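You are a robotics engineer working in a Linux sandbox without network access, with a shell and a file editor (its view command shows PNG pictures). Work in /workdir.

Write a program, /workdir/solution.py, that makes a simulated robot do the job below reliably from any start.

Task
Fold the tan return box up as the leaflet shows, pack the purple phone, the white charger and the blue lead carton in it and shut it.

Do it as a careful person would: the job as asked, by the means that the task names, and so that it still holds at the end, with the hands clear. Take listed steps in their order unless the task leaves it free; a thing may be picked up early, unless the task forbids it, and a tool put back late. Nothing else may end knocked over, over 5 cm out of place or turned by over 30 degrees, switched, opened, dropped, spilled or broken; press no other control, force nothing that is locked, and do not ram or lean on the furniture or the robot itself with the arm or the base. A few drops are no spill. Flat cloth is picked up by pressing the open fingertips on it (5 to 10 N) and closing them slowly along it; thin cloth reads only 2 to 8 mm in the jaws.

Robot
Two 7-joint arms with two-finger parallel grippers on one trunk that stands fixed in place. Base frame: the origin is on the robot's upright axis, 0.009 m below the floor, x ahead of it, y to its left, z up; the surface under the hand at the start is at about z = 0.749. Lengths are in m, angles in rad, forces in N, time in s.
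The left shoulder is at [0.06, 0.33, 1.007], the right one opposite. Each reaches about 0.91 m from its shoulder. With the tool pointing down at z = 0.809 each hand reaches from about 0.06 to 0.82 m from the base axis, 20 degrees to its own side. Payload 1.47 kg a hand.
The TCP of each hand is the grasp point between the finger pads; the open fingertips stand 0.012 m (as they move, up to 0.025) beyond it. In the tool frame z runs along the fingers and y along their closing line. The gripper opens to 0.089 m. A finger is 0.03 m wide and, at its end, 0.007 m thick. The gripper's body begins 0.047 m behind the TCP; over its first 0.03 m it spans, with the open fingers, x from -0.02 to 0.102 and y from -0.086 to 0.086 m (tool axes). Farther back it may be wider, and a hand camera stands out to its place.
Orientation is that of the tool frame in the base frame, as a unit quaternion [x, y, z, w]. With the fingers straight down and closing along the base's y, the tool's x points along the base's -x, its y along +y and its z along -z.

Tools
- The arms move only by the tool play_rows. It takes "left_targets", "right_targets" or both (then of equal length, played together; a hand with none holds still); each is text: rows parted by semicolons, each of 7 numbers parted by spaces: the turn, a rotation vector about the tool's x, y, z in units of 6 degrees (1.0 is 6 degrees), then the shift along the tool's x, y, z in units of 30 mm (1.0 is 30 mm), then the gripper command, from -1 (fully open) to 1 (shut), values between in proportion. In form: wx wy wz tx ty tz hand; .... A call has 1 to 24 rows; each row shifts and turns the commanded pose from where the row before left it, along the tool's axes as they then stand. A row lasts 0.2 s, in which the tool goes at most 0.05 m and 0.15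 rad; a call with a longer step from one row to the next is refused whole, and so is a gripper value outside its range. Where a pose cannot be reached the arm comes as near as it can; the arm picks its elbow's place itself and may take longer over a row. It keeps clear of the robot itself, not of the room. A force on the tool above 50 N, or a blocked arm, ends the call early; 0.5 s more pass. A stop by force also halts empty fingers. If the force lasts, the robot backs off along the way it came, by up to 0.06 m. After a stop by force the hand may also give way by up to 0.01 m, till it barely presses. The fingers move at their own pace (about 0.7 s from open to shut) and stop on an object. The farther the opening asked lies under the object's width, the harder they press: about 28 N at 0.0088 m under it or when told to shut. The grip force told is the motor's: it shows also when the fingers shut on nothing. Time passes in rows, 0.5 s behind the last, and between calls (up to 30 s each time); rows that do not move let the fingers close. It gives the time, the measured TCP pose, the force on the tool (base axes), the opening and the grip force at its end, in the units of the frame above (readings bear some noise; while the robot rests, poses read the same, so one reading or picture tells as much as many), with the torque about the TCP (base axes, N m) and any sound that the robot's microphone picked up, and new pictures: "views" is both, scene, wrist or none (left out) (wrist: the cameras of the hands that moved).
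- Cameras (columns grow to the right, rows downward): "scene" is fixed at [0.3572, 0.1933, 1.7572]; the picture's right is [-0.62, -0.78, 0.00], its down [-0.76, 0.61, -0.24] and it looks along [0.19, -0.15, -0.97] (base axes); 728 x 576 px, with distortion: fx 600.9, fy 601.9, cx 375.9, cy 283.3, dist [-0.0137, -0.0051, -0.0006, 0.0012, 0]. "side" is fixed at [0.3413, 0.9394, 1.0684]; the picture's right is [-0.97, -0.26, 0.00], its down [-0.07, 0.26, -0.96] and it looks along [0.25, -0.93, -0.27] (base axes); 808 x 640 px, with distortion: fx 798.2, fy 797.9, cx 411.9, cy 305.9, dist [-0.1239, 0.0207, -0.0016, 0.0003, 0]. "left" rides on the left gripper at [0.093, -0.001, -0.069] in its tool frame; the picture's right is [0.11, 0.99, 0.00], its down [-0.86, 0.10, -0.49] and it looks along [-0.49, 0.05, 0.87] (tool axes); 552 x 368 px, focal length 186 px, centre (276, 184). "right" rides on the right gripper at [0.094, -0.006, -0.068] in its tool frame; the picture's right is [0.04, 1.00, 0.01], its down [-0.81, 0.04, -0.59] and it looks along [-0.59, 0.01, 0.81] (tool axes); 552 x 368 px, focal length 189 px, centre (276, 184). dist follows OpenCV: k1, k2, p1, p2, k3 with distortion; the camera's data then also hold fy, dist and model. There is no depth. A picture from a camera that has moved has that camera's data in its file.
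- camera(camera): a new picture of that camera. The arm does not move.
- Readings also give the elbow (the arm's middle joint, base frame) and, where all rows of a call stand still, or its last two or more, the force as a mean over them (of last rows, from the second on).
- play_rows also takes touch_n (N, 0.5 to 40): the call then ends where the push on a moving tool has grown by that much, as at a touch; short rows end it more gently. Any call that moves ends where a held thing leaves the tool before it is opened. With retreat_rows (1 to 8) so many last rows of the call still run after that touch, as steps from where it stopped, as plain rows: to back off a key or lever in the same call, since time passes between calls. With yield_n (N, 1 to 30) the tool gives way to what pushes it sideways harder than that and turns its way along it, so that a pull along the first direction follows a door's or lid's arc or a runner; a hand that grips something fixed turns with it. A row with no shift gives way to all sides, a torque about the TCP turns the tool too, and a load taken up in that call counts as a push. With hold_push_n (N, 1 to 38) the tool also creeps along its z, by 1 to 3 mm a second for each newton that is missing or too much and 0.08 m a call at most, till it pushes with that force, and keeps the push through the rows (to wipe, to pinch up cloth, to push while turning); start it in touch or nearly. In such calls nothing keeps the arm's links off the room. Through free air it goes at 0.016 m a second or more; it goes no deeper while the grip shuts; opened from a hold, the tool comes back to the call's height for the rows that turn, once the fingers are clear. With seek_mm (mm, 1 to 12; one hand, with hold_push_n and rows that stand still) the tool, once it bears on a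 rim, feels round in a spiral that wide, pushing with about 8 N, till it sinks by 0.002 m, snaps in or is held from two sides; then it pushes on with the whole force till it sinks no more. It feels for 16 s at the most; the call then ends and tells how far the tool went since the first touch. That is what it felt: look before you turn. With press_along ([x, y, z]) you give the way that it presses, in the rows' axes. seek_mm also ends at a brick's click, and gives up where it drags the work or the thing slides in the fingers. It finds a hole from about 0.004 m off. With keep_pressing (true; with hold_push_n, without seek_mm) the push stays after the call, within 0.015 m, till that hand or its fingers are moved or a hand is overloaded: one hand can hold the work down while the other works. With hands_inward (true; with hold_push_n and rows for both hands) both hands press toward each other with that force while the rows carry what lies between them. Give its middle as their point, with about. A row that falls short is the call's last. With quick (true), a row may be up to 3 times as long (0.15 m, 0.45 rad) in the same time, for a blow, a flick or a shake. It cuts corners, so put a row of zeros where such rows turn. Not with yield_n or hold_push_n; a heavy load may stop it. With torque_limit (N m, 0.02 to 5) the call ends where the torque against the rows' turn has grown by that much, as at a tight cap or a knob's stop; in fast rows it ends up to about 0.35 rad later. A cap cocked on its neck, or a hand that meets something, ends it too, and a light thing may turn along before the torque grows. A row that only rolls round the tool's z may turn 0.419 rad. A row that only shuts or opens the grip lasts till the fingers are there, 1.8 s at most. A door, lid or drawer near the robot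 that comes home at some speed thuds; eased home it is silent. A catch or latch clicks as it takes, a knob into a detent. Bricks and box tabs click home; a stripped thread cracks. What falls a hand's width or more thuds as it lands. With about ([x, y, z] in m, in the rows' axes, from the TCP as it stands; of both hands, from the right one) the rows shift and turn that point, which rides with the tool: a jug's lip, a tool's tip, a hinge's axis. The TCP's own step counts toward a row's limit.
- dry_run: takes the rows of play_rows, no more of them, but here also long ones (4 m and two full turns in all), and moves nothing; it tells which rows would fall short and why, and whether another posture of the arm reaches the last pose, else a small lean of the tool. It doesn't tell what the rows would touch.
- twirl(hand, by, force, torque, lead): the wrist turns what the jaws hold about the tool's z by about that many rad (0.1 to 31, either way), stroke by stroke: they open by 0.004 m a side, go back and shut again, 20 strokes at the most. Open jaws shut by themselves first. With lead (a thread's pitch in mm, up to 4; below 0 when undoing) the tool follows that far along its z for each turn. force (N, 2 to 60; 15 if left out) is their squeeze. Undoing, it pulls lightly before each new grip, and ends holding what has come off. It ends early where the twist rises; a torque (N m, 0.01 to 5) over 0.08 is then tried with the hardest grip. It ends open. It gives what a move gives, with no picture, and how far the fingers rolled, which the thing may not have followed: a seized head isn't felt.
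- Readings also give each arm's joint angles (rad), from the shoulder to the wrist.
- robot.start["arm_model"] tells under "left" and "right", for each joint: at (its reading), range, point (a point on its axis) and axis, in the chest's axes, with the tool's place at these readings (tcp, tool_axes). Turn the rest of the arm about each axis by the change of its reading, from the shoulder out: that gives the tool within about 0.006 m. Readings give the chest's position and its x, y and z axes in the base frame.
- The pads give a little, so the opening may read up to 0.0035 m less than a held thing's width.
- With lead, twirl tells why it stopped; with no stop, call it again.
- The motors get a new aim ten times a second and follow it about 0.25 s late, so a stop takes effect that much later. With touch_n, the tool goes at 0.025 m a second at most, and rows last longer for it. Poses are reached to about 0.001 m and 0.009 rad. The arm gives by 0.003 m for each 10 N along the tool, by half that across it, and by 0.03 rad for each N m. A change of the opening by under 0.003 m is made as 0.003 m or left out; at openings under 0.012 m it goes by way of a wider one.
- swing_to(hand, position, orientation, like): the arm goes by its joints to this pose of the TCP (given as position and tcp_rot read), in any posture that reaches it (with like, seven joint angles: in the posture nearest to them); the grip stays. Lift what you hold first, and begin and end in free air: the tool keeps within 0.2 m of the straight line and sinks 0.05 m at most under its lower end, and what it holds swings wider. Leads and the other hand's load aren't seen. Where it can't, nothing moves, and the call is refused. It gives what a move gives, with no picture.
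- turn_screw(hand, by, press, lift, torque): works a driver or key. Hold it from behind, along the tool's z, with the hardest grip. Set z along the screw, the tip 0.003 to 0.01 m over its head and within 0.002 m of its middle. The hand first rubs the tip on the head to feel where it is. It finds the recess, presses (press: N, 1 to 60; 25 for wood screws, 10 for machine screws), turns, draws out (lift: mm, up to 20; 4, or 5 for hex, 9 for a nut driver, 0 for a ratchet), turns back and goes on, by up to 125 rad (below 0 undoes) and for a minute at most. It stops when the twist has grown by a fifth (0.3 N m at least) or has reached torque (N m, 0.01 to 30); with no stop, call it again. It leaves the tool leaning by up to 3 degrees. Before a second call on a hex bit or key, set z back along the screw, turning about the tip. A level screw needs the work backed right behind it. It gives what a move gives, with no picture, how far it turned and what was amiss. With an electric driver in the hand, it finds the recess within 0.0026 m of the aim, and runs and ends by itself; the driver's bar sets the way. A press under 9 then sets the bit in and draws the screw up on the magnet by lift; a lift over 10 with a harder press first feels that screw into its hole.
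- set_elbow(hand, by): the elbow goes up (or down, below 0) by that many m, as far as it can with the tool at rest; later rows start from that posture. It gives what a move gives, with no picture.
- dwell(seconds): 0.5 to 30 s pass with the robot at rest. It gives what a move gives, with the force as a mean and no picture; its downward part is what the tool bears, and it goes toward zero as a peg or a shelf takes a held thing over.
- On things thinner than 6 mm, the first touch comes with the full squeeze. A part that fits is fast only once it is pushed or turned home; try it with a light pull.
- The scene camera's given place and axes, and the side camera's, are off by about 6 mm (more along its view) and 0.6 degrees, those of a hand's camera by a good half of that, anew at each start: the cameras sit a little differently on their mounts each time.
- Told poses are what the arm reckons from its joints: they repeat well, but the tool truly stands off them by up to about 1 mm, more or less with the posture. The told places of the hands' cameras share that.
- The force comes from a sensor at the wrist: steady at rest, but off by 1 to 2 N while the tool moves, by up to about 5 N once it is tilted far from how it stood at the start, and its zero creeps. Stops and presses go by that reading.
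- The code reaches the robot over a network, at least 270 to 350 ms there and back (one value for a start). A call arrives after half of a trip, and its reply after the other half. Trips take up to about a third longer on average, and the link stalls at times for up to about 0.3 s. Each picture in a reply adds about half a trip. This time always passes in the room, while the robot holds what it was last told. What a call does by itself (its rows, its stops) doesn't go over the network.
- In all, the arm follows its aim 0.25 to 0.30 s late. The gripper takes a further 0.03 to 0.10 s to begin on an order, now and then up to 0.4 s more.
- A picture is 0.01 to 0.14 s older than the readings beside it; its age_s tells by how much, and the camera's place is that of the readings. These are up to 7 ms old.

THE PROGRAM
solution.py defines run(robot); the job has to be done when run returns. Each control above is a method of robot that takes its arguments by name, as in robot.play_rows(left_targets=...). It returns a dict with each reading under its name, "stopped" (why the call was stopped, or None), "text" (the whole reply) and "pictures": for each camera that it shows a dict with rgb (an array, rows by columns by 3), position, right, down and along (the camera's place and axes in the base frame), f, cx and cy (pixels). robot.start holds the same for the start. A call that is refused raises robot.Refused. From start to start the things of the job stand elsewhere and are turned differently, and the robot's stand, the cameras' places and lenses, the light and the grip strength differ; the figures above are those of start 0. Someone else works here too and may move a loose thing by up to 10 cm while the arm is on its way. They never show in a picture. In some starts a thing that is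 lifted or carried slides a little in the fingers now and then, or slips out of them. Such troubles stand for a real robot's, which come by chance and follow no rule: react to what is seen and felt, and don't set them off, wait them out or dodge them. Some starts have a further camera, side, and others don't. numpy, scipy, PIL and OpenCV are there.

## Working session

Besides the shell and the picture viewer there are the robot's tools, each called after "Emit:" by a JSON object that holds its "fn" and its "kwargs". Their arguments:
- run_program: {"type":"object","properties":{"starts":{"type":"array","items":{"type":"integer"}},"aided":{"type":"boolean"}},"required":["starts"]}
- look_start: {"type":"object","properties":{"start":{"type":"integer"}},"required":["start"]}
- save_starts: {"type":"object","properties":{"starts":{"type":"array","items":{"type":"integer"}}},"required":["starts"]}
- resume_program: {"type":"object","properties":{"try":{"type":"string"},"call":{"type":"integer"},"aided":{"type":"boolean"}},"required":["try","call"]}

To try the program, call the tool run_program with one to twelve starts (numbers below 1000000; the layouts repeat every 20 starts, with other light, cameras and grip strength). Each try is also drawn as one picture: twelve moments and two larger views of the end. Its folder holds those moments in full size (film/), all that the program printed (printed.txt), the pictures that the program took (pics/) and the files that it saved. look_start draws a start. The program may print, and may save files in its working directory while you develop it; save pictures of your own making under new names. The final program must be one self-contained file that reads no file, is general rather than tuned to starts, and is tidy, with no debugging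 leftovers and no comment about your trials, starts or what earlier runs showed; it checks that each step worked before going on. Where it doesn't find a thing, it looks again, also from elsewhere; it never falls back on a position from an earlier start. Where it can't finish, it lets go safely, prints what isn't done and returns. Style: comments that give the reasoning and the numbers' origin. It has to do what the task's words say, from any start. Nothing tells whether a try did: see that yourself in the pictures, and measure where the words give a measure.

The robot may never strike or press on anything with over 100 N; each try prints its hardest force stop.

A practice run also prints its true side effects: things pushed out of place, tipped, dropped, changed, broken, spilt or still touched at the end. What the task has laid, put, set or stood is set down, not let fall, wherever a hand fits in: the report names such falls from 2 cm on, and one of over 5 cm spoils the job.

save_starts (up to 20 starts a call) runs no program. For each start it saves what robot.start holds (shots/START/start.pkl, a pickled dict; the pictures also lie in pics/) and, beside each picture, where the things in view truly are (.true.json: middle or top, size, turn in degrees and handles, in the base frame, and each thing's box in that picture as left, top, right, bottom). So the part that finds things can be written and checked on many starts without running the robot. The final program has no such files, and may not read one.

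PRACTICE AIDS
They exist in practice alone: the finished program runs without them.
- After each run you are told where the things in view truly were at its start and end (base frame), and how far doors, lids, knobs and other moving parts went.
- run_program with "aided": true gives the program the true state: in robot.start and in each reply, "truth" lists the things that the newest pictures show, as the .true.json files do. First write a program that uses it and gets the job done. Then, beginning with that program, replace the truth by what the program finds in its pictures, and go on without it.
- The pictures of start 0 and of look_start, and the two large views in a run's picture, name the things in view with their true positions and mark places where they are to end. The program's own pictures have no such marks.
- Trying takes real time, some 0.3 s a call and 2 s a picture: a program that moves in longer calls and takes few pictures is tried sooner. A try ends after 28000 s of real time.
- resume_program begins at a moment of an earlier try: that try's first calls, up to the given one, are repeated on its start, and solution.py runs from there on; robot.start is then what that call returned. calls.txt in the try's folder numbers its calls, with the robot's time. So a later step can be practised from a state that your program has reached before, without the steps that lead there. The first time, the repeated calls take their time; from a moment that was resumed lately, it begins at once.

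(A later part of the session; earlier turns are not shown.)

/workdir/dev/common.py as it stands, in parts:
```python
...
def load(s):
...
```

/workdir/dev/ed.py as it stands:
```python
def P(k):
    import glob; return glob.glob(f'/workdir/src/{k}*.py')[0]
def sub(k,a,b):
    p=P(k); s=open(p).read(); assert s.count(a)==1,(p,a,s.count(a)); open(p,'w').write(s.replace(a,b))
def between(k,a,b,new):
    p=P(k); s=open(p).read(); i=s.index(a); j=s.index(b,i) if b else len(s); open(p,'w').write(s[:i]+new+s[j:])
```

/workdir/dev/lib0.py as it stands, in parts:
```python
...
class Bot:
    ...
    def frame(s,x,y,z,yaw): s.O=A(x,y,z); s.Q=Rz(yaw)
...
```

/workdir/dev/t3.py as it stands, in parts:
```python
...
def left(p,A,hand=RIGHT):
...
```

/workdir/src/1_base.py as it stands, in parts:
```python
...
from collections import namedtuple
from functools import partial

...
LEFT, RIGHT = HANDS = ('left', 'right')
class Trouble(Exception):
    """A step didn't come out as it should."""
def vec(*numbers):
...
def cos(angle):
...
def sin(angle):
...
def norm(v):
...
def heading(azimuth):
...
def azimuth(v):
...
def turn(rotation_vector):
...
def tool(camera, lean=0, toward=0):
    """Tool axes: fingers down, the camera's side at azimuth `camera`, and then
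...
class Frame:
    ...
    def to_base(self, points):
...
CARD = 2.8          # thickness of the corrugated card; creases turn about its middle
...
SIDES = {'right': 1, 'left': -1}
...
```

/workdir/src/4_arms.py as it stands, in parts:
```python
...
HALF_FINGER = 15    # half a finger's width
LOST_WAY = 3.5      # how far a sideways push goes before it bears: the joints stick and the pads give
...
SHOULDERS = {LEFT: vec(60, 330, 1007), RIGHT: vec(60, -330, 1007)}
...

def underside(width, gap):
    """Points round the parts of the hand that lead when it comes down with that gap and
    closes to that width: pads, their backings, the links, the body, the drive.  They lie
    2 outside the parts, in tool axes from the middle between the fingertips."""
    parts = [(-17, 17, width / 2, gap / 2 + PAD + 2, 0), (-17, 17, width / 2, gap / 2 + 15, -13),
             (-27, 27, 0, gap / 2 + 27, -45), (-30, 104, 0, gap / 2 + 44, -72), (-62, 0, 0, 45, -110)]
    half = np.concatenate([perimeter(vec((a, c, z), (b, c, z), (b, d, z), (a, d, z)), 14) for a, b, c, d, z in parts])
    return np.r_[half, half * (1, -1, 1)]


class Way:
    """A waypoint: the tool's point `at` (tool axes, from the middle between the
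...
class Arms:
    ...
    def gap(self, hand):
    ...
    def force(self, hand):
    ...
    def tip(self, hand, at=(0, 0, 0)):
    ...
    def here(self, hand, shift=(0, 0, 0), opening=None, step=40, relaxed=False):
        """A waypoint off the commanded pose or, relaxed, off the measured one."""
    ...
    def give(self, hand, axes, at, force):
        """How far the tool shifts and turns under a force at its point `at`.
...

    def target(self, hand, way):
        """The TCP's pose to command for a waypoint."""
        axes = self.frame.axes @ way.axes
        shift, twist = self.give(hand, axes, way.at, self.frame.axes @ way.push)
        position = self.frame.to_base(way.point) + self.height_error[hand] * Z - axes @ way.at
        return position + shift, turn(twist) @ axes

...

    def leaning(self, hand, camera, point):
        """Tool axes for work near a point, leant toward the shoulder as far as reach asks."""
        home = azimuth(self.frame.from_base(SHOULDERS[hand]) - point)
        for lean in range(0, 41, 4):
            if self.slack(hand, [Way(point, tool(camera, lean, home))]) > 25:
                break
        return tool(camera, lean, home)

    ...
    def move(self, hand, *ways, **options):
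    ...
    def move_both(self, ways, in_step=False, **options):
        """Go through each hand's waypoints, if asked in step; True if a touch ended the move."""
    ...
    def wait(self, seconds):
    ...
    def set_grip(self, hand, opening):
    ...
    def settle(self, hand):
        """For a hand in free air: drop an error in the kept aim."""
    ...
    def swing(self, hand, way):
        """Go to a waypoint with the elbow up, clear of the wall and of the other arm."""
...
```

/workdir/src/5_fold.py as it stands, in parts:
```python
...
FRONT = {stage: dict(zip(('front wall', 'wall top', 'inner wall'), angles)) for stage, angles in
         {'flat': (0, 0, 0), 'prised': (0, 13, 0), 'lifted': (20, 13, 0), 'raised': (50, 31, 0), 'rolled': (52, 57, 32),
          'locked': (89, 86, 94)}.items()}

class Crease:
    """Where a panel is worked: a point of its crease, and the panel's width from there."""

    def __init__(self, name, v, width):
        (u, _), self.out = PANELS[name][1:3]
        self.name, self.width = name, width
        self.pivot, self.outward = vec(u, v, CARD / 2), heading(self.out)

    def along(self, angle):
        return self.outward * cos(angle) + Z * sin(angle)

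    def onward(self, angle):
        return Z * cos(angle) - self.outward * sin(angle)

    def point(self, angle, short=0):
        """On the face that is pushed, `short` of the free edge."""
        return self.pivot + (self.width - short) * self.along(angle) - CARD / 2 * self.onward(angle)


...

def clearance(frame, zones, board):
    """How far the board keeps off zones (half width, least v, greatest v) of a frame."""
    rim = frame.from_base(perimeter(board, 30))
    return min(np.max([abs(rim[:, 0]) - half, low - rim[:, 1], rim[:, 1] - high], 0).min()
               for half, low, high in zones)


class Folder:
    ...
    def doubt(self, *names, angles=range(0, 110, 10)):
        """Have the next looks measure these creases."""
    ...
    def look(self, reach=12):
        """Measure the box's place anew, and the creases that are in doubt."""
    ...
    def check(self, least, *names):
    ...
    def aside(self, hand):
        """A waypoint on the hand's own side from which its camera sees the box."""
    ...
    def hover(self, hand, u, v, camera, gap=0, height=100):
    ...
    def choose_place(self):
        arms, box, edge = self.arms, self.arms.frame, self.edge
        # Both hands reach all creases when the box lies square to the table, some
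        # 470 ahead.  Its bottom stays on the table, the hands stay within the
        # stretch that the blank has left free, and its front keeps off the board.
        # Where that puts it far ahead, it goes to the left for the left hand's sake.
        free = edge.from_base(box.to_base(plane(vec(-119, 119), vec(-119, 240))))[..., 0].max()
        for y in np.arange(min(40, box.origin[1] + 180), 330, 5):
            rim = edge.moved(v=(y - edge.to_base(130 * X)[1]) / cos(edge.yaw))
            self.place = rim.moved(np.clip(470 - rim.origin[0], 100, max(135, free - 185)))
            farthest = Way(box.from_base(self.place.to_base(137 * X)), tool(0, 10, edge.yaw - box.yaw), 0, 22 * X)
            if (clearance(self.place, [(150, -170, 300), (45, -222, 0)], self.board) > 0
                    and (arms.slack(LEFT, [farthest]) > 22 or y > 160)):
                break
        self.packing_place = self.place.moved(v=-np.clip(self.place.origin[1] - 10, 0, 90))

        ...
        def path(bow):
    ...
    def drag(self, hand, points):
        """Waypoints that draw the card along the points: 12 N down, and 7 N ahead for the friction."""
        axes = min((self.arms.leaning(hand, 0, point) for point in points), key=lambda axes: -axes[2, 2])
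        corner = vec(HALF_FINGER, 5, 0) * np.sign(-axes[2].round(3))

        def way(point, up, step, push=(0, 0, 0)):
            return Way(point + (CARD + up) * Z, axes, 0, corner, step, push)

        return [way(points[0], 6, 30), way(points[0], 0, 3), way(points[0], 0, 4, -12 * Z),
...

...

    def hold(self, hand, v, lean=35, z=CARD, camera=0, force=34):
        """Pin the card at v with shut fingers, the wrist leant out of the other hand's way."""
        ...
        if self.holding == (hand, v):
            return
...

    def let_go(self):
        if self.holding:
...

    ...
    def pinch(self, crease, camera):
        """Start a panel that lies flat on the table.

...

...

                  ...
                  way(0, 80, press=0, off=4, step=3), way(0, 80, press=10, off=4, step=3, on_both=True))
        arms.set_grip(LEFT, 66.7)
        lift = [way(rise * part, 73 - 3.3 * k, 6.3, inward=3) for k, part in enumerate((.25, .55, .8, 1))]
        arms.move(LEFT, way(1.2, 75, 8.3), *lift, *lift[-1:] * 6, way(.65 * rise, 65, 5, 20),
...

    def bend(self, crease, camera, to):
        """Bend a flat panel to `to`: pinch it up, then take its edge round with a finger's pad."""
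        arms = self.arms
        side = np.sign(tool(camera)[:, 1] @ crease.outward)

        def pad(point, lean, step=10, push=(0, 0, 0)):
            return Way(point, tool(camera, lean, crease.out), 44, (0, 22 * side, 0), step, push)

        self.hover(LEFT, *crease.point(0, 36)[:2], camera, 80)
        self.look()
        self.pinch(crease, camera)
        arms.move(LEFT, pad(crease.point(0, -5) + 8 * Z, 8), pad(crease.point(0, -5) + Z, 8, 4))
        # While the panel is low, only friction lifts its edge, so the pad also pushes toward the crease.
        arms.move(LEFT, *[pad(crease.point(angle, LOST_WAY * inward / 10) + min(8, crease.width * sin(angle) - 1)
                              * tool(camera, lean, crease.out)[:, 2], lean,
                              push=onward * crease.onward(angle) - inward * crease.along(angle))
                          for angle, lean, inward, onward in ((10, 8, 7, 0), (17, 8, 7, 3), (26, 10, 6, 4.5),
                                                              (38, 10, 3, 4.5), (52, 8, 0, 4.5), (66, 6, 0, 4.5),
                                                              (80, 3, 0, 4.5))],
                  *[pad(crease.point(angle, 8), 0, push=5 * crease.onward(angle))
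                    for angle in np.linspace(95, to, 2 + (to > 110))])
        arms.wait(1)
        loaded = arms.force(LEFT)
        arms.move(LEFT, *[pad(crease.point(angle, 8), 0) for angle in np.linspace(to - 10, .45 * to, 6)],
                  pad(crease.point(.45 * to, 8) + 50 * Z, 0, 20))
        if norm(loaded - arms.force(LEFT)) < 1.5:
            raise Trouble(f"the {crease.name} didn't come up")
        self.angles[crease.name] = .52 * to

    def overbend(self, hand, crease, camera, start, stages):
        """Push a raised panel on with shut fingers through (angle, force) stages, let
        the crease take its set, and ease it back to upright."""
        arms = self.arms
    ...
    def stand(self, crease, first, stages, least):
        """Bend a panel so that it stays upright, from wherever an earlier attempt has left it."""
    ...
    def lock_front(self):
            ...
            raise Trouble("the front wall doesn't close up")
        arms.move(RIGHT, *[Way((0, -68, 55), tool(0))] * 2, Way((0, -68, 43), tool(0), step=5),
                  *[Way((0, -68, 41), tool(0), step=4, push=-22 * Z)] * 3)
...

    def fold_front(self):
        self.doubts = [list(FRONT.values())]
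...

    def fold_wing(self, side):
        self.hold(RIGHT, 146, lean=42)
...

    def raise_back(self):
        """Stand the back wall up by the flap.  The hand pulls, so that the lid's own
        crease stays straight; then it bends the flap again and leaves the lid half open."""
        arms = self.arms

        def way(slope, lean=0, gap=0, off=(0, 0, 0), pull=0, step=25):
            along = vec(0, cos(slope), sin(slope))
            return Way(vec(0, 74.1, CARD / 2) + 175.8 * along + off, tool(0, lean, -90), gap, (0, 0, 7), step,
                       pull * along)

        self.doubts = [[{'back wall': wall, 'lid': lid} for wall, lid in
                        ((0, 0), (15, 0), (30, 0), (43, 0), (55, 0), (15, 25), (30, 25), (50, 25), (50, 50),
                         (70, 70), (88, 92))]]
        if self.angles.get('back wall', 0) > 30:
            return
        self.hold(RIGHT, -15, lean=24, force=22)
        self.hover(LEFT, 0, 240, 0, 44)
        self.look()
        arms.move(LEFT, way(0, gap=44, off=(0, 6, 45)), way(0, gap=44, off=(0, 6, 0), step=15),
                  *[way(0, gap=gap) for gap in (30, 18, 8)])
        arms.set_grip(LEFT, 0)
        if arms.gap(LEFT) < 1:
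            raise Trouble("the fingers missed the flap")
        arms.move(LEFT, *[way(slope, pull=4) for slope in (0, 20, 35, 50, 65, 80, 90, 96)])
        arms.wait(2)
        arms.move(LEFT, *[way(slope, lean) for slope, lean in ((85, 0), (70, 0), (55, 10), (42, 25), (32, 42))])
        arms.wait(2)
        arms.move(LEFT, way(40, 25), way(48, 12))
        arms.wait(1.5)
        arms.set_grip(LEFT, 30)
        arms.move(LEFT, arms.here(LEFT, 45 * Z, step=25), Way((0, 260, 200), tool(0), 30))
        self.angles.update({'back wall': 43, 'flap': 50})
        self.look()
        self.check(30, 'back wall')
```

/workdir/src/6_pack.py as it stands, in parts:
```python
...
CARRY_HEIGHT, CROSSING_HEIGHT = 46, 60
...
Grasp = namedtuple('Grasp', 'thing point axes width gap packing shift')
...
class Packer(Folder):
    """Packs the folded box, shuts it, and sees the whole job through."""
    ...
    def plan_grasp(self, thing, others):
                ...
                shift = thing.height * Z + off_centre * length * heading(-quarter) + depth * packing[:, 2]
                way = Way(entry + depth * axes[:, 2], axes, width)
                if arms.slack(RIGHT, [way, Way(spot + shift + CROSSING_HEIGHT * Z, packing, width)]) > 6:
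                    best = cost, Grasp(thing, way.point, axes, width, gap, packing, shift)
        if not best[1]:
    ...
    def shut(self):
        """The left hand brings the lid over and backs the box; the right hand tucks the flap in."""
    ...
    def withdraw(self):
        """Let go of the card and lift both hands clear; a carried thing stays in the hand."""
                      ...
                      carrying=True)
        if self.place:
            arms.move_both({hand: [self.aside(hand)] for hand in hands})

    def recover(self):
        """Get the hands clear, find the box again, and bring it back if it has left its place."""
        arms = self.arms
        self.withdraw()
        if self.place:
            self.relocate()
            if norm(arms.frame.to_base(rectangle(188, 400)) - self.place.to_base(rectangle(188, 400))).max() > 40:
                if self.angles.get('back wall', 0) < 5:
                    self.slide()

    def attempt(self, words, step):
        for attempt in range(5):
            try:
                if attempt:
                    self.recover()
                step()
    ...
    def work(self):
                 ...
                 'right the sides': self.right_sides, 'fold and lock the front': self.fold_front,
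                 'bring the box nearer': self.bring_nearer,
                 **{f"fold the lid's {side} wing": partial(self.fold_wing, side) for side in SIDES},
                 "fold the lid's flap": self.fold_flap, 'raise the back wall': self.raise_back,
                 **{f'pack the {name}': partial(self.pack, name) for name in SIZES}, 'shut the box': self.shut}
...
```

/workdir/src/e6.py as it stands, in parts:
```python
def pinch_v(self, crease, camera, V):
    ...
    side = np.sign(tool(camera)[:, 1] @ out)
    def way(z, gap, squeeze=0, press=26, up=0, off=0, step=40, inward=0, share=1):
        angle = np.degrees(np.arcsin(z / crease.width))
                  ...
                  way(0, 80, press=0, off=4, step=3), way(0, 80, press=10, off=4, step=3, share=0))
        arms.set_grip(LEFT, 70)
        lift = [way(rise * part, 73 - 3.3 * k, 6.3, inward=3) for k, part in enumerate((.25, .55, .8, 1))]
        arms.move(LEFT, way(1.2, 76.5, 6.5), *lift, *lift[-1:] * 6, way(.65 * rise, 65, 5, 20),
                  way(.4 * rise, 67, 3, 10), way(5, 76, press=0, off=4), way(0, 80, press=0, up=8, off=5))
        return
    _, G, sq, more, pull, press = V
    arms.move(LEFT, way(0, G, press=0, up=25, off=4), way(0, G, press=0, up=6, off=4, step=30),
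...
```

```bash
cd /workdir
python3 - <<'EOF'
import sys; sys.path.insert(0,'dev')
from ed import *
between('5',"        arms.set_grip(LEFT, 66.7)\n","    def bend(",'''        arms.set_grip(LEFT, 70)
        lift = [way(rise * part, 73 - 3.3 * k, 6.3, inward=3) for k, part in enumerate((.25, .55, .8, 1))]
        arms.move(LEFT, *[way(1.2, 76.5, 6.5)] * 2, *lift, *lift[-1:] * 6, way(.65 * rise, 65, 5, 20),
                  way(.4 * rise, 67, 3, 10), way(5, 76, press=0, off=4), way(0, 80, press=0, up=8, off=5))

''')
sub('5',"def way(z, gap, squeeze=0, press=26, up=0, off=0,","def way(z, gap, squeeze=0, press=26, up=0, off=-1.2,")
between('5',"    def hold(self","    def let_go(",'''    def hold(self, hand, v, lean=35, z=CARD, camera=0, force=30):
        """Pin the card at v with shut fingers, the wrist leant out of the other hand's way."""
        arms, other = self.arms, RIGHT if hand == LEFT else LEFT
        if self.holding == (hand, v):
            return
        axes = tool(camera, lean, 90 if hand == LEFT else -90)

        def way(height, step=40, press=0):
            return Way((0, v, height), axes, 0, lowest_corner(axes), step, -press * Z)

        self.let_go()
        arms.move_both({other: [self.aside(other)], hand: [arms.here(hand)] * 2 + [way(85)]})
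        arms.settle(hand)
        self.look()
        free = arms.force(hand)[2]
        arms.move(hand, way(60), way(z + 5, 30), way(z, 3), way(z, 4, force))
        self.holding = hand, v
        felt = arms.force(hand)[2] - free
        if felt < force / 3:
            raise Trouble("the holding hand doesn't bear on the box")
        if abs(felt - force) > 3:
            arms.move(hand, way(z, 4, 2 * force - felt))

''')
sub('5','''        corner = vec(HALF_FINGER, 5, 0) * np.sign(-axes[2].round(3))

        def way(point, up, step, push=(0, 0, 0)):
            return Way(point + (CARD + up) * Z, axes, 0, corner, step, push)''','''
        def way(point, up, step, push=(0, 0, 0)):
            return Way(point + (CARD + up) * Z, axes, 0, lowest_corner(axes), step, push)''')
sub('4','''def underside(''','''def lowest_corner(axes):
    """The point of the shut fingertips that meets the table first."""
    return vec(HALF_FINGER, 5, 0) * np.sign(-axes[2].round(3))


def underside(''')
between('4',"    def target(self","    def leaning(",'''    def command(self, hand, way, lean=0):
        """The TCP's pose to command for a waypoint, with the wrist leant so much more toward the shoulder."""
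        point = self.frame.to_base(way.point) + self.height_error[hand] * Z
        axes = turn(lean * heading(azimuth(SHOULDERS[hand] - point) + 90)) @ self.frame.axes @ way.axes
        shift, twist = self.give(hand, axes, way.at, self.frame.axes @ way.push)
        return point - axes @ way.at + shift, turn(twist) @ axes

    def slack(self, hand, way, lean=0):
        """The reach that is left.  Upper arm and forearm span 649; the wrist sits 247 behind the TCP
        and 76 to the side."""
        position, axes = self.command(hand, way, lean)
        arm = position - 247 * axes[:, 2] - SHOULDERS[hand]
        along = arm @ axes[:, 2]
        return 649 - np.hypot(along, norm(arm - along * axes[:, 2]) - 76)

    def target(self, hand, way):
        """A straight arm may snap through at the elbow, so the wrist leans till 10 of reach are left."""
        lean = next((lean for lean in np.arange(0, 25, .5) if self.slack(hand, way, lean) > 10), 25)
        return self.command(hand, way, lean)

''')
sub('4',"self.slack(hand, [Way(point, tool(camera, lean, home))]) > 25","self.slack(hand, Way(point, tool(camera, lean, home))) > 25")
sub('5',"arms.slack(LEFT, [farthest])","arms.slack(LEFT, farthest)")
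sub('6','''                way = Way(entry + depth * axes[:, 2], axes, width)
                if arms.slack(RIGHT, [way, Way(spot + shift + CROSSING_HEIGHT * Z, packing, width)]) > 6:
                    best = cost, Grasp(thing, way.point, axes, width, gap, packing, shift)''','''                ways = Way(entry + depth * axes[:, 2], axes, width), Way(spot + shift, packing, width)
                if all(arms.slack(RIGHT, way) > 10 for way in ways):
                    best = cost, Grasp(thing, ways[0].point, axes, width, gap, packing, shift)''')
EOF
grep -n "slack" src/*.py | cut -c1-160
```

```text
src/4_arms.py:113:    def slack(self, hand, way, lean=0):
src/4_arms.py:123:        lean = next((lean for lean in np.arange(0, 25, .5) if self.slack(hand, way, lean) > 10), 25)
src/4_arms.py:130:            if self.slack(hand, Way(point, tool(camera, lean, home))) > 25:
src/5_fold.py:153:                    and (arms.slack(LEFT, farthest) > 22 or y > 160)):
src/6_pack.py:107:                if all(arms.slack(RIGHT, way) > 10 for way in ways):
```

```bash
cd /workdir && grep -H "heard" runs/07[0-2]_*/trace.txt | sed -E 's/^runs\/([^/]*)\/trace.txt:(\[[0-9]+\]) [0-9]+s ([a-z_]+).*(R:[^|]*)\|.*(heard.*)/\1 \2 \3 \4 \5/' | cut -c1-200
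```

```text
070_start11 [156] lock_front R:-0.5,-67.0,39.9 F-1.9,-0.3,24.0 g0.0/23  heard: click, click
070_start18 [156] lock_front R:-1.0,-67.8,40.3 F-0.2,0.3,22.5 g0.0/18  heard: click, click
070_start2 [155] lock_front R:-0.7,-66.9,40.9 F-1.2,0.3,25.2 g0.0/17  heard: click, click
070_start7 [156] lock_front R:-2.1,-68.5,40.5 F-2.0,0.4,22.4 g0.0/22  heard: click, click
071_start19 [159] lock_front R:-1.3,-67.3,40.7 F-2.3,-0.7,23.0 g0.0/20  heard: click, click
072_start1 [200] lock_front R:2.0,-68.5,40.6 F-0.2,0.4,23.7 g0.0/22  heard: click, click
072_start12 [181] lock_front R:-0.9,-68.4,40.9 F-1.0,0.3,21.2 g0.0/22  heard: click, click
072_start27 [178] lock_front R:-1.6,-67.8,40.7 F-0.8,0.6,21.2 g0.0/22  heard: click, click
072_start3 [157] lock_front R:1.8,-67.7,40.4 F-0.9,1.4,23.4 g0.0/20  heard: click, click
072_start31 [162] lock_front R:-0.1,-67.5,40.3 F-1.0,1.8,22.1 g0.0/22  heard: click, click
072_start5 [172] lock_front R:-0.8,-68.9,40.8 F-0.6,-0.4,23.0 g0.0/22  heard: click, click
072_start6 [165] lock_front R:-0.6,-68.1,40.7 F-0.2,0.6,22.5 g0.0/22  heard: click, click
```

```bash
cd /workdir && python3 - <<'EOF'
import sys; sys.path.insert(0,'dev')
from ed import *
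between('5',"        arms.move(RIGHT, *[Way((0, -68, 55), tool(0))] * 2","    def fold_front(",'''        arms.move(RIGHT, *[Way((0, -68, 55), tool(0))] * 2, Way((0, -68, 43), tool(0), step=5))
        for force in (22, 35):
            if arms.clicks < 2:
                arms.move(RIGHT, *[Way((0, -68, 41), tool(0), step=4, push=-force * Z)] * 3)
        arms.move(RIGHT, Way((0, -68, 43), tool(0), step=4), Way((0, -68, 100), tool(0)))
        self.angles.update(FRONT['locked'])
        if arms.clicks < 2:
            raise Trouble("the front's two tabs didn't click home")

''')
sub('6','''        if self.place:
            arms.move_both({hand: [self.aside(hand)] for hand in hands})

''','''        if self.place:
            for hand in hands:
                # Rows can't undo an elbow that has gone past straight, which is at 0.18 rad.
                if arms.reading[hand + '_joint angles'][3] < .25:
                    arms.swing(hand, self.aside(hand))
            arms.move_both({hand: [self.aside(hand)] for hand in hands})

    def give_up(self):
        """Set a carried thing down where it is, and get the hands clear."""
        arms, grasp, self.carried = self.arms, self.carried, None
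        with suppress(Trouble):
            if grasp:
                height = arms.tip(RIGHT)[2] - grasp.shift[2]
                arms.move(RIGHT, arms.here(RIGHT, -height * Z, step=4), touch_n=3.5)
        with suppress(Trouble):
            self.withdraw()

''')
sub('6','''                self.withdraw()
                print('Not done''','''                self.give_up()
                print('Not done''')
sub('1',"from functools import partial","from contextlib import suppress\nfrom functools import partial")
EOF
ls shots/0 shots/0/pics 2>/dev/null; python3 - <<'EOF'
import json,glob
for s in (0,1,2):
    for f in sorted(glob.glob(f'/workdir/shots/{s}/**/*.true.json',recursive=True)):
        d=json.load(open(f)); d=d if isinstance(d,list) else d.get('things',d)
        print(f,[ (t['name'],t.get('centre'),t.get('box')) for t in d if 'box' not in t['name'] and not any(k in t['name'] for k in('phone','charger','carton','board'))])
EOF
```

```text
shots/0:
pics
start.pkl

shots/0/pics:
000_left.json
000_left.png
000_left.true.json
000_right.json
000_right.png
000_right.true.json
000_scene.json
000_scene.png
000_scene.true.json
000_side.json
000_side.png
000_side.true.json
/workdir/shots/0/pics/000_left.true.json []
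/workdir/shots/0/pics/000_right.true.json []
/workdir/shots/0/pics/000_scene.true.json []
/workdir/shots/0/pics/000_side.true.json []
/workdir/shots/1/pics/000_left.true.json []
/workdir/shots/1/pics/000_right.true.json []
/workdir/shots/1/pics/000_scene.true.json []
/workdir/shots/1/pics/000_side.true.json []
/workdir/shots/2/pics/000_left.true.json []
/workdir/shots/2/pics/000_right.true.json []
/workdir/shots/2/pics/000_scene.true.json []
/workdir/shots/2/pics/000_side.true.json []
```

```bash
cd /workdir && python3 - <<'EOF'
import cv2,numpy as np
ims=[]
for s in range(20):
    im=cv2.imread(f'/workdir/shots/{s}/pics/000_scene.png'); im=cv2.resize(im,(380,300),interpolation=cv2.INTER_AREA); cv2.putText(im,str(s),(5,20),0,.7,(0,0,255),2); ims.append(im)
cv2.imwrite('dev/a.png',np.vstack([np.hstack(ims[i:i+5]) for i in range(0,20,5)]))
EOF
```

```text
(no output)
```

View /workdir/dev/a.png

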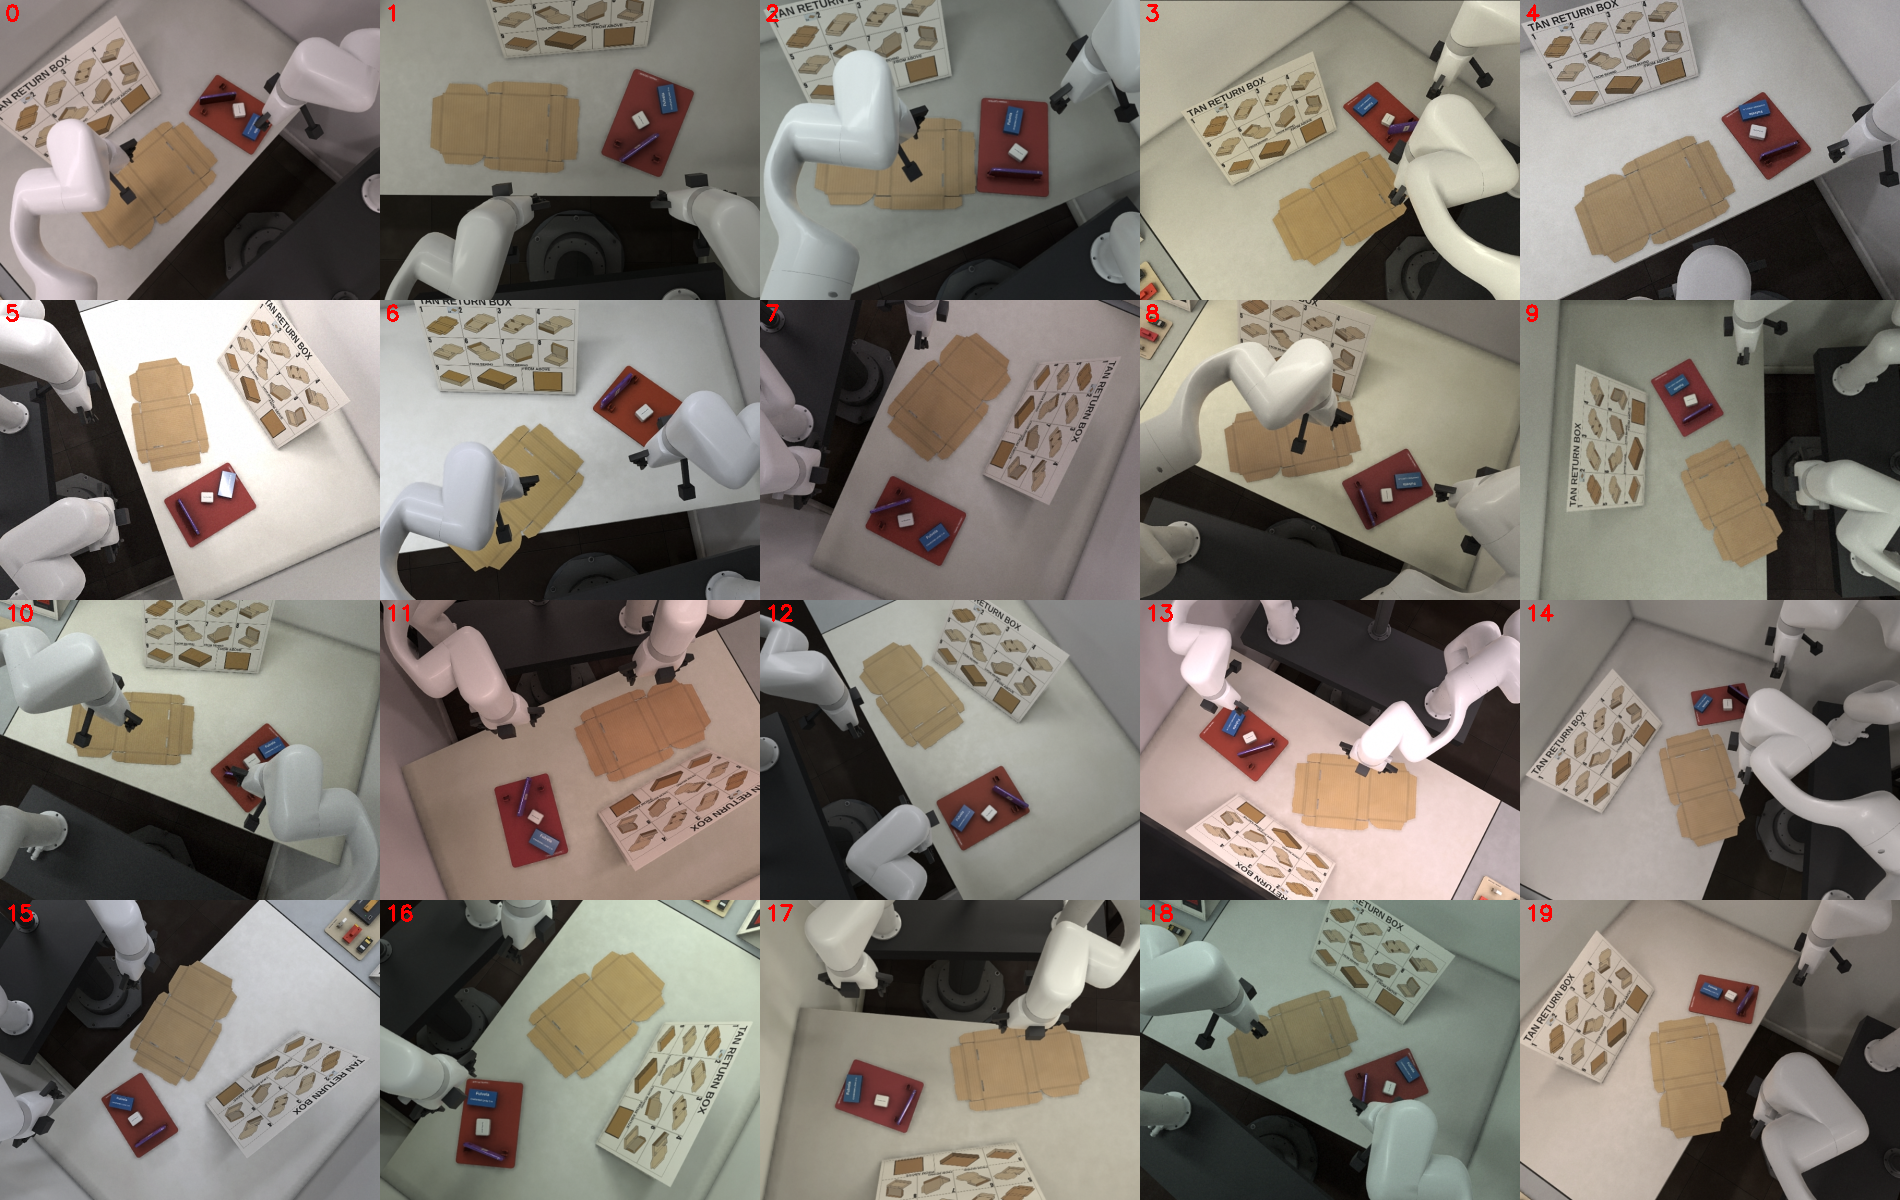

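```bash
cd /workdir && python3 - <<'EOF'
import cv2,numpy as np
# corners (TL,TR,BR,BL of leaflet) in sheet coordinates
C={3:[(1181,109),(1319,52),(1338,137),(1224,184)],4:[(1520,12),(1680,-22),(1699,78),(1560,121)],7:[(1121,357),(1073,506),(982,495),(1040,360)],19:[(1498,1043),(1598,930),(1658,994),(1572,1091)],15:[(368,1060),(245,1158),(207,1108),(318,1020)],16:[(752,1022),(690,1190),(592,1162),(650,1020)],9:[(1567,512),(1576,364),(1646,392),(1646,510)],14:[(1525,772),(1615,668),(1662,716),(1582,812)]}
ims=[]
for s,c in C.items():
    im=cv2.imread(f'/workdir/shots/{s}/pics/000_scene.png'); h,w=im.shape[:2]
    p=(np.array(c,float)-((s%5)*380,(s//5)*300))*(w/380,h/300)
    M=cv2.getPerspectiveTransform(p.astype(np.float32),np.float32([(0,0),(480,0),(480,340),(0,340)]))
    o=cv2.warpPerspective(im,M,(480,340),flags=cv2.INTER_CUBIC); o=np.clip(o*(220/np.percentile(o,80)),0,255).astype(np.uint8); cv2.putText(o,str(s),(440,25),0,.7,(0,0,255),2); ims.append(o)
cv2.imwrite('dev/a.png',np.vstack([np.hstack(ims[i:i+4]) for i in (0,4)]))
EOF
```

```text
(no output)
```

View /workdir/dev/a.png

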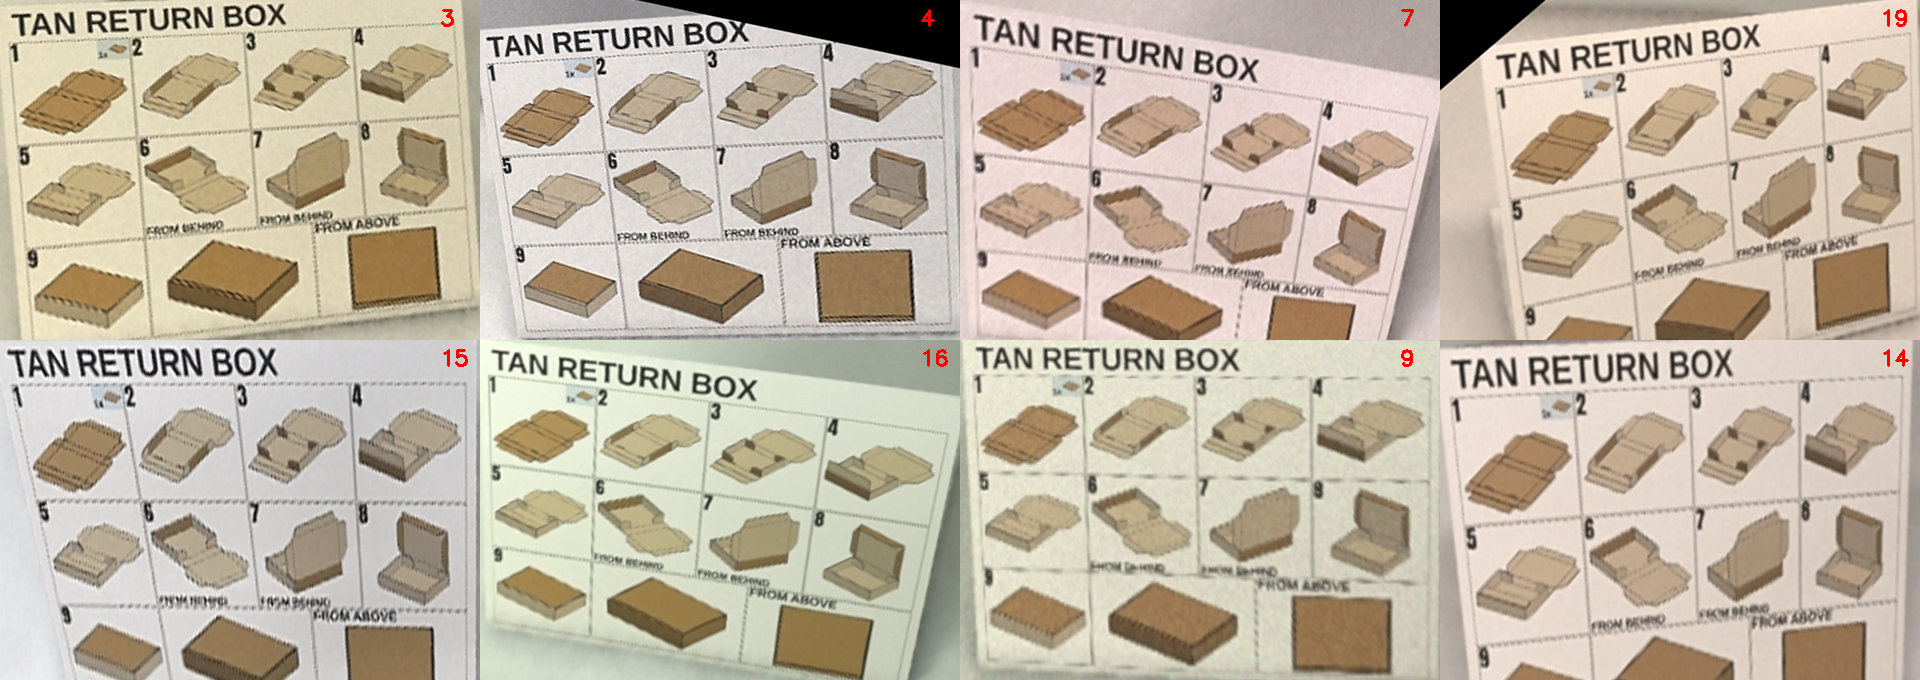

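```bash
cd /workdir && cp -r src dev/src_wings_on_table
python3 - <<'EOF'
import sys; sys.path.insert(0,'dev')
from ed import *
between('5',"    def hold(self","    def let_go(",'''    def hold(self, hand, v, lean=35, z=CARD, camera=0, force=30, look=True):
        """Pin the card at v with shut fingers, the wrist leant out of the other hand's way."""
        arms, other = self.arms, RIGHT if hand == LEFT else LEFT
        if self.holding == (hand, v):
            return
        axes = tool(camera, lean, 90 if hand == LEFT else -90)

        def way(height, step=40, press=0):
            return Way((0, v, height), axes, 0, lowest_corner(axes), step, -press * Z)

        self.let_go()
        if look:
            arms.move_both({other: [self.aside(other)], hand: [arms.here(hand)] * 2 + [way(85)]})
            arms.settle(hand)
            self.look()
        free = arms.force(hand)[2]
        arms.move(hand, way(85), way(z + 5, 30), way(z, 3), way(z, 4, force))
        self.holding = hand, v
        felt = arms.force(hand)[2] - free
        if felt < force / 3:
            raise Trouble("the holding hand doesn't bear on the box")
        if abs(felt - force) > 3:
            arms.move(hand, way(z, 4, 2 * force - felt))

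''')
between('5',"    def bend(self","    def overbend(",'''    def bend(self, crease, camera, to):
        """Bend a flat panel to `to`: pinch it up, then take its edge round with a finger's pad."""
        arms = self.arms
        side = np.sign(tool(camera)[:, 1] @ crease.outward)

        def pad(point, lean, step=10, push=(0, 0, 0)):
            return Way(point, tool(camera, lean, crease.out), 44, (0, 22 * side, 0), step, push)

        def bearing(angle, lean=0, inward=0, onward=0):
            """Up to the right angle the pad bears on the panel's edge, then its tip on the face."""
            point = crease.point(angle, 8 if angle > 90 else LOST_WAY * inward / 10)
            below = min(8, crease.width * sin(angle) - 1) * (angle <= 90)
            return pad(point + below * tool(camera, lean, crease.out)[:, 2], lean,
                       push=onward * crease.onward(angle) - inward * crease.along(angle))

        self.hover(LEFT, *crease.point(0, 36)[:2], camera, 80)
        self.look()
        self.pinch(crease, camera)
        arms.move(LEFT, pad(crease.point(0, -5) + 8 * Z, 8), pad(crease.point(0, -5) + Z, 8, 4))
        # While the panel is low, only friction lifts its edge, so the pad also pushes toward the crease.
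        stages = ((10, 8, 7, 0), (17, 8, 7, 3), (26, 10, 6, 4.5), (38, 10, 3, 4.5), (50, 8, 0, 4.5), (62, 6, 0, 4.5),
                  (80, 3, 0, 4.5), (95, 0, 0, 5), (108, 0, 0, 5), (120, 0, 0, 5))
        arms.move(LEFT, *[bearing(*stage) for stage in stages if stage[0] <= to])
        arms.wait(1)
        loaded = arms.force(LEFT)
        back = [bearing(angle) for angle in np.linspace(to - 10, .45 * to, 6)]
        arms.move(LEFT, *back, *[pad(back[-1].point + 3 * crease.outward + up * Z, 0, 20) for up in (0, 50)])
        if norm(loaded - arms.force(LEFT)) < 1.5:
            raise Trouble(f"the {crease.name} didn't come up")
        self.angles[crease.name] = .52 * to

''')
between('5',"    def fold_wing(self",None,'''    def raise_back(self):
        """Stand the back wall up, with the flap bent just enough to serve as a handle.
        The hand pulls, so that the lid's own crease stays straight."""
        arms = self.arms
        self.doubts = [LID]
        if self.angles.get('back wall', 0) > 30:
            return
        self.hold(RIGHT, 146, lean=42)
        self.bend(Crease('flap', 249.9, 29.7), 0, 62)
        arms.move(LEFT, on_flap(0, 55, 44, (0, 22, 40)), on_flap(0, 55, 44, 22 * Y, step=12),
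                  *[on_flap(0, 55, gap, step=6) for gap in (44, 32, 20, 10, 10)], on_flap(0, 55))
        arms.set_grip(LEFT, 0)
        if arms.gap(LEFT) < 1:
            raise Trouble("the fingers missed the flap")
        self.hold(RIGHT, -15, lean=24, look=False)
        arms.move(LEFT, *[on_flap(slope, .58 * (96 - slope), pull=4) for slope in (0, 20, 35, 50, 65, 80, 90, 96)])
        arms.wait(2)
        # Held 10 degrees below a slope for two seconds, the crease comes to rest at that slope.
        arms.move(LEFT, *[on_flap(slope) for slope in (85, 70, 55, SLOPE - 10)])
        arms.wait(2)
        arms.move(LEFT, on_flap(SLOPE))
        self.leave_card()
        self.angles.update({'back wall': SLOPE, 'lid': 0, 'flap': 5})
        self.look()
        self.check(30, 'back wall')

    def leave_card(self):
        arms = self.arms
        arms.set_grip(LEFT, 30)
        arms.move(LEFT, arms.here(LEFT, -70 * arms.here(LEFT).axes[:, 2], step=25), Way((0, 260, 210), tool(0), 30))

    def fold_wing(self, side):
        """Fold a wing in the air.  The lid gives to a single newton across its face, so the
        fingers first twist the wing round, then push it on sideways and squeeze it onto the lid."""
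        arms, sign, name = self.arms, SIDES[side], side + ' wing'
        square = tool(0, 90 - SLOPE, 90)
        crease = vec(sign * 89.5, 74.1, CARD / 2) - 145 * square[:, 2]

        def astride(angle, gap=0, back=0, step=25):
            return Way(crease, square @ turn(sign * angle * Z), gap, (-sign * (11 + HALF_FINGER), 0, back), step)

        def push(angle, gap, force=0, off=0, back=0, step=8):
            """A corner of the upper finger on the wing, the lower finger behind the lid."""
            across = vec(sign * (19 * cos(angle) + CARD / 2 + off), 19 * sin(angle), 0)
            return Way(crease + square @ across, square, gap, (-sign * HALF_FINGER, gap / 2, back), step,
                       -sign * force * X)

        self.hold(RIGHT, -15, lean=24)
        self.doubt(name)
        arms.move(LEFT, astride(0, 50, 75, 40), astride(0, 50))
        arms.set_grip(LEFT, 0)
        arms.move(LEFT, astride(120))
        arms.wait(1.5)
        arms.move(LEFT, astride(68))
        arms.set_grip(LEFT, 16)
        arms.move(LEFT, astride(68, 16, 70), push(70, 36, off=22, back=70, step=25), push(70, 36, off=22, step=25))
        arms.move(LEFT, push(70, 36, off=3), push(90, 36, 5), push(108, 36, 6))
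        arms.move(LEFT, *[push(110, 24, 6)] * 2, push(130, 19, 7), push(150, 13, 7), push(162, 6, 4))
        arms.set_grip(LEFT, 0)
        arms.wait(2)
        arms.set_grip(LEFT, 14)
        arms.move(LEFT, push(140, 24), push(115, 36), push(90, 36), push(88, 36, off=12),
                  push(88, 36, off=12, back=70, step=25), Way((0, 260, 210), tool(0), 30))
        self.angles[name] = 95
        self.look()
        self.check(88, name)

    def fold_flap(self):
        """The flap is left springy: it presses on the front wall, and that holds the lid shut."""
        arms = self.arms
        self.hold(RIGHT, -15, lean=24)
        self.doubt('flap')
        arms.move(LEFT, on_flap(SLOPE, 0, 50, 60 * vec(0, cos(SLOPE), sin(SLOPE)), step=40), on_flap(SLOPE, 0, 50))
        arms.set_grip(LEFT, 0)
        if arms.gap(LEFT) < 1:
            raise Trouble("the fingers missed the flap")
        arms.move(LEFT, on_flap(SLOPE, 45), on_flap(42, 73), on_flap(32, 102))
        arms.wait(2)
        arms.move(LEFT, on_flap(40, 75), on_flap(48, 54))
        arms.wait(1.5)
        self.leave_card()
        self.angles.update({'back wall': 43, 'flap': 50})
        self.look()
        self.check(35, 'flap')
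        self.doubts = [LID]


''')
sub('5','''

class Crease:''','''# The slope at which the raised lid is left, and how back wall and lid may stand.
SLOPE = 48
LID = [{'back wall': wall, 'lid': lid} for wall, lid in
       ((0, 0), (15, 0), (30, 0), (43, 0), (55, 0), (15, 25), (30, 25), (50, 25), (50, 50), (70, 70), (88, 92))]


class Crease:''')
sub('5','''def clearance(''','''def on_flap(slope, bent=0, gap=0, off=(0, 0, 0), pull=0, step=25):
    """The waypoint astride the flap, with the lid at that slope and the flap bent so far.
    On the table there is no room beneath it, so the lower finger keeps close to it."""
    along = vec(0, cos(slope), sin(slope))
    return Way(vec(0, 74.1, CARD / 2) + 175.8 * along + off, tool(0, 90 - slope - bent, 90), gap,
               (0, min(CARD - gap, 0) / 2 * (slope == 0), 7), step, pull * along)


def clearance(''')
sub('6','''                 'bring the box nearer': self.bring_nearer,
''','''                 'bring the box nearer': self.bring_nearer, 'raise the back wall': self.raise_back,
''')
sub('6',''' self.fold_flap, 'raise the back wall': self.raise_back,''',''' self.fold_flap,''')
EOF
cat > src/e7.py <<'EOF'
def att(self,words,step):
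    try: step(); return True
    except Trouble as t: print(f'Trying to {words}: {t}.'); return 'wing' in words
Packer.attempt=att
UPTO='pack the phone'
EOF
./mk e7 72.31 'right wing' 'raise the back'
```

```text
resume 072_start31 call 175
```

Emit:
{"fn": "resume_program", "kwargs": {"try": "072_start31", "call": 175, "aided": true}}

```text
start 31: the program ran to its end; ended at 549 s after 69 calls; force stops 0; side effects: return box is still touched; return box roll is still touched; picture: runs/074_start31/film.png
truly, at the start (base frame, m): tan return box middle [0.473, 0.206, 0.745], turned 13.0 degrees; purple phone middle [0.617, -0.159, 0.779], turned 81.0 degrees; tan return box inside top [0.472, 0.208, 0.746], turned 13.0 degrees; white charger middle [0.684, -0.137, 0.761], turned 49.0 degrees; blue lead carton middle [0.765, -0.123, 0.759], turned 51.0 degrees; tan return box left side middle [0.362, 0.181, 0.745], turned to 0.0 degrees (shut 90.0, open 0.0); tan return box front wall middle [0.493, 0.115, 0.745], turned to -0.0 degrees (shut 90.0, open 0.0); tan return box left front ear middle [0.383, 0.089, 0.745], turned to 0.0 degrees (shut 90.0, open 0.0); tan return box wall top middle [0.498, 0.093, 0.745], turned to 0.0 degrees (shut 90.0, open 0.0); tan return box inner wall middle [0.502, 0.072, 0.745], turned to 0.0 degrees (shut 90.0, open 0.0); tan return box back wall middle [0.452, 0.297, 0.745], turned to -0.0 degrees (shut 90.0, open 0.0); tan return box left back ear middle [0.342, 0.272, 0.745], turned to 0.0 degrees (shut 90.0, open 0.0); tan return box right side middle [0.583, 0.23, 0.745], turned to 0.0 degrees (shut 90.0, open 0.0); tan return box right front ear middle [0.603, 0.138, 0.745], turned to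 0.0 degrees (shut 90.0, open 0.0); red job board middle [0.69, -0.156, 0.757], turned 95.0 degrees; tan return box right back ear middle [0.563, 0.321, 0.745], turned to 0.0 degrees (shut 90.0, open 0.0)
truly, at the end (base frame, m): tan return box middle [0.467, 0.019, 0.745], turned 11.0 degrees; purple phone middle [0.617, -0.159, 0.779], turned 81.0 degrees; tan return box inside top [0.467, 0.021, 0.746], turned 11.0 degrees; white charger middle [0.684, -0.137, 0.761], turned 49.0 degrees; blue lead carton middle [0.765, -0.123, 0.759], turned 51.0 degrees; tan return box inner wall middle [0.48, -0.047, 0.765], turned to 90.4 degrees (shut 90.0, open 0.0); tan return box wall top middle [0.481, -0.05, 0.783], turned to 88.5 degrees (shut 90.0, open 0.0); tan return box front wall middle [0.481, -0.054, 0.764], turned to 89.4 degrees (shut 90.0, open 0.0); tan return box left front ear middle [0.411, -0.064, 0.764], turned to 89.5 degrees (shut 90.0, open 0.0); tan return box right front ear middle [0.55, -0.037, 0.764], turned to 89.5 degrees (shut 90.0, open 0.0); tan return box left side middle [0.375, 0.002, 0.764], turned to 89.0 degrees (shut 90.0, open 0.0); tan return box right side middle [0.56, 0.037, 0.764], turned to 89.1 degrees (shut 90.0, open 0.0); tan return box back wall middle [0.451, 0.106, 0.758], turned to 42.6 degrees (shut 90.0, open 0.0); tan return box lid flap middle [0.43, 0.217, 0.88], turned to 53.0 degrees (shut 90.0, open 0.0); tan return box left back ear middle [0.382, 0.077, 0.764], turned to 85.9 degrees (shut 90.0, open 0.0); tan return box right back ear middle [0.525, 0.104, 0.764], turned to 86.4 degrees (shut 90.0, open 0.0)
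truly, parts that move: tan return box left side turns from 90 (shut) to 0 (open) degrees: 0 at the start, 0 to 159.3 on the way, 89 at the end; tan return box front wall turns from 90 (shut) to 0 (open) degrees: -0 at the start, -0 to 90.8 on the way, 89.4 at the end; tan return box left front ear turns from 90 (shut) to 0 (open) degrees: 0 at the start, -74.5 to 150.5 on the way, 89.5 at the end; tan return box wall top turns from 90 (shut) to 0 (open) degrees: 0 at the start, -0.1 to 98.4 on the way, 88.5 at the end; tan return box inner wall turns from 90 (shut) to 0 (open) degrees: 0 at the start, 0 to 108.2 on the way, 90.4 at the end; tan return box back wall turns from 90 (shut) to 0 (open) degrees: -0 at the start, -0.1 to 90.1 on the way, 42.6 at the end; tan return box left back ear turns from 90 (shut) to 0 (open) degrees: 0 at the start, -74.5 to 151.3 on the way, 85.9 at the end; tan return box right side turns from 90 (shut) to 0 (open) degrees: 0 at the start, 0 to 159.7 on the way, 89.1 at the end
  at call 219
Trying to fold the lid's right wing: the box isn't seen where it was.
  at call 234
Trying to fold the lid's left wing: the left wing stands at only 68 degrees.
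time 547.5 calls 244
```

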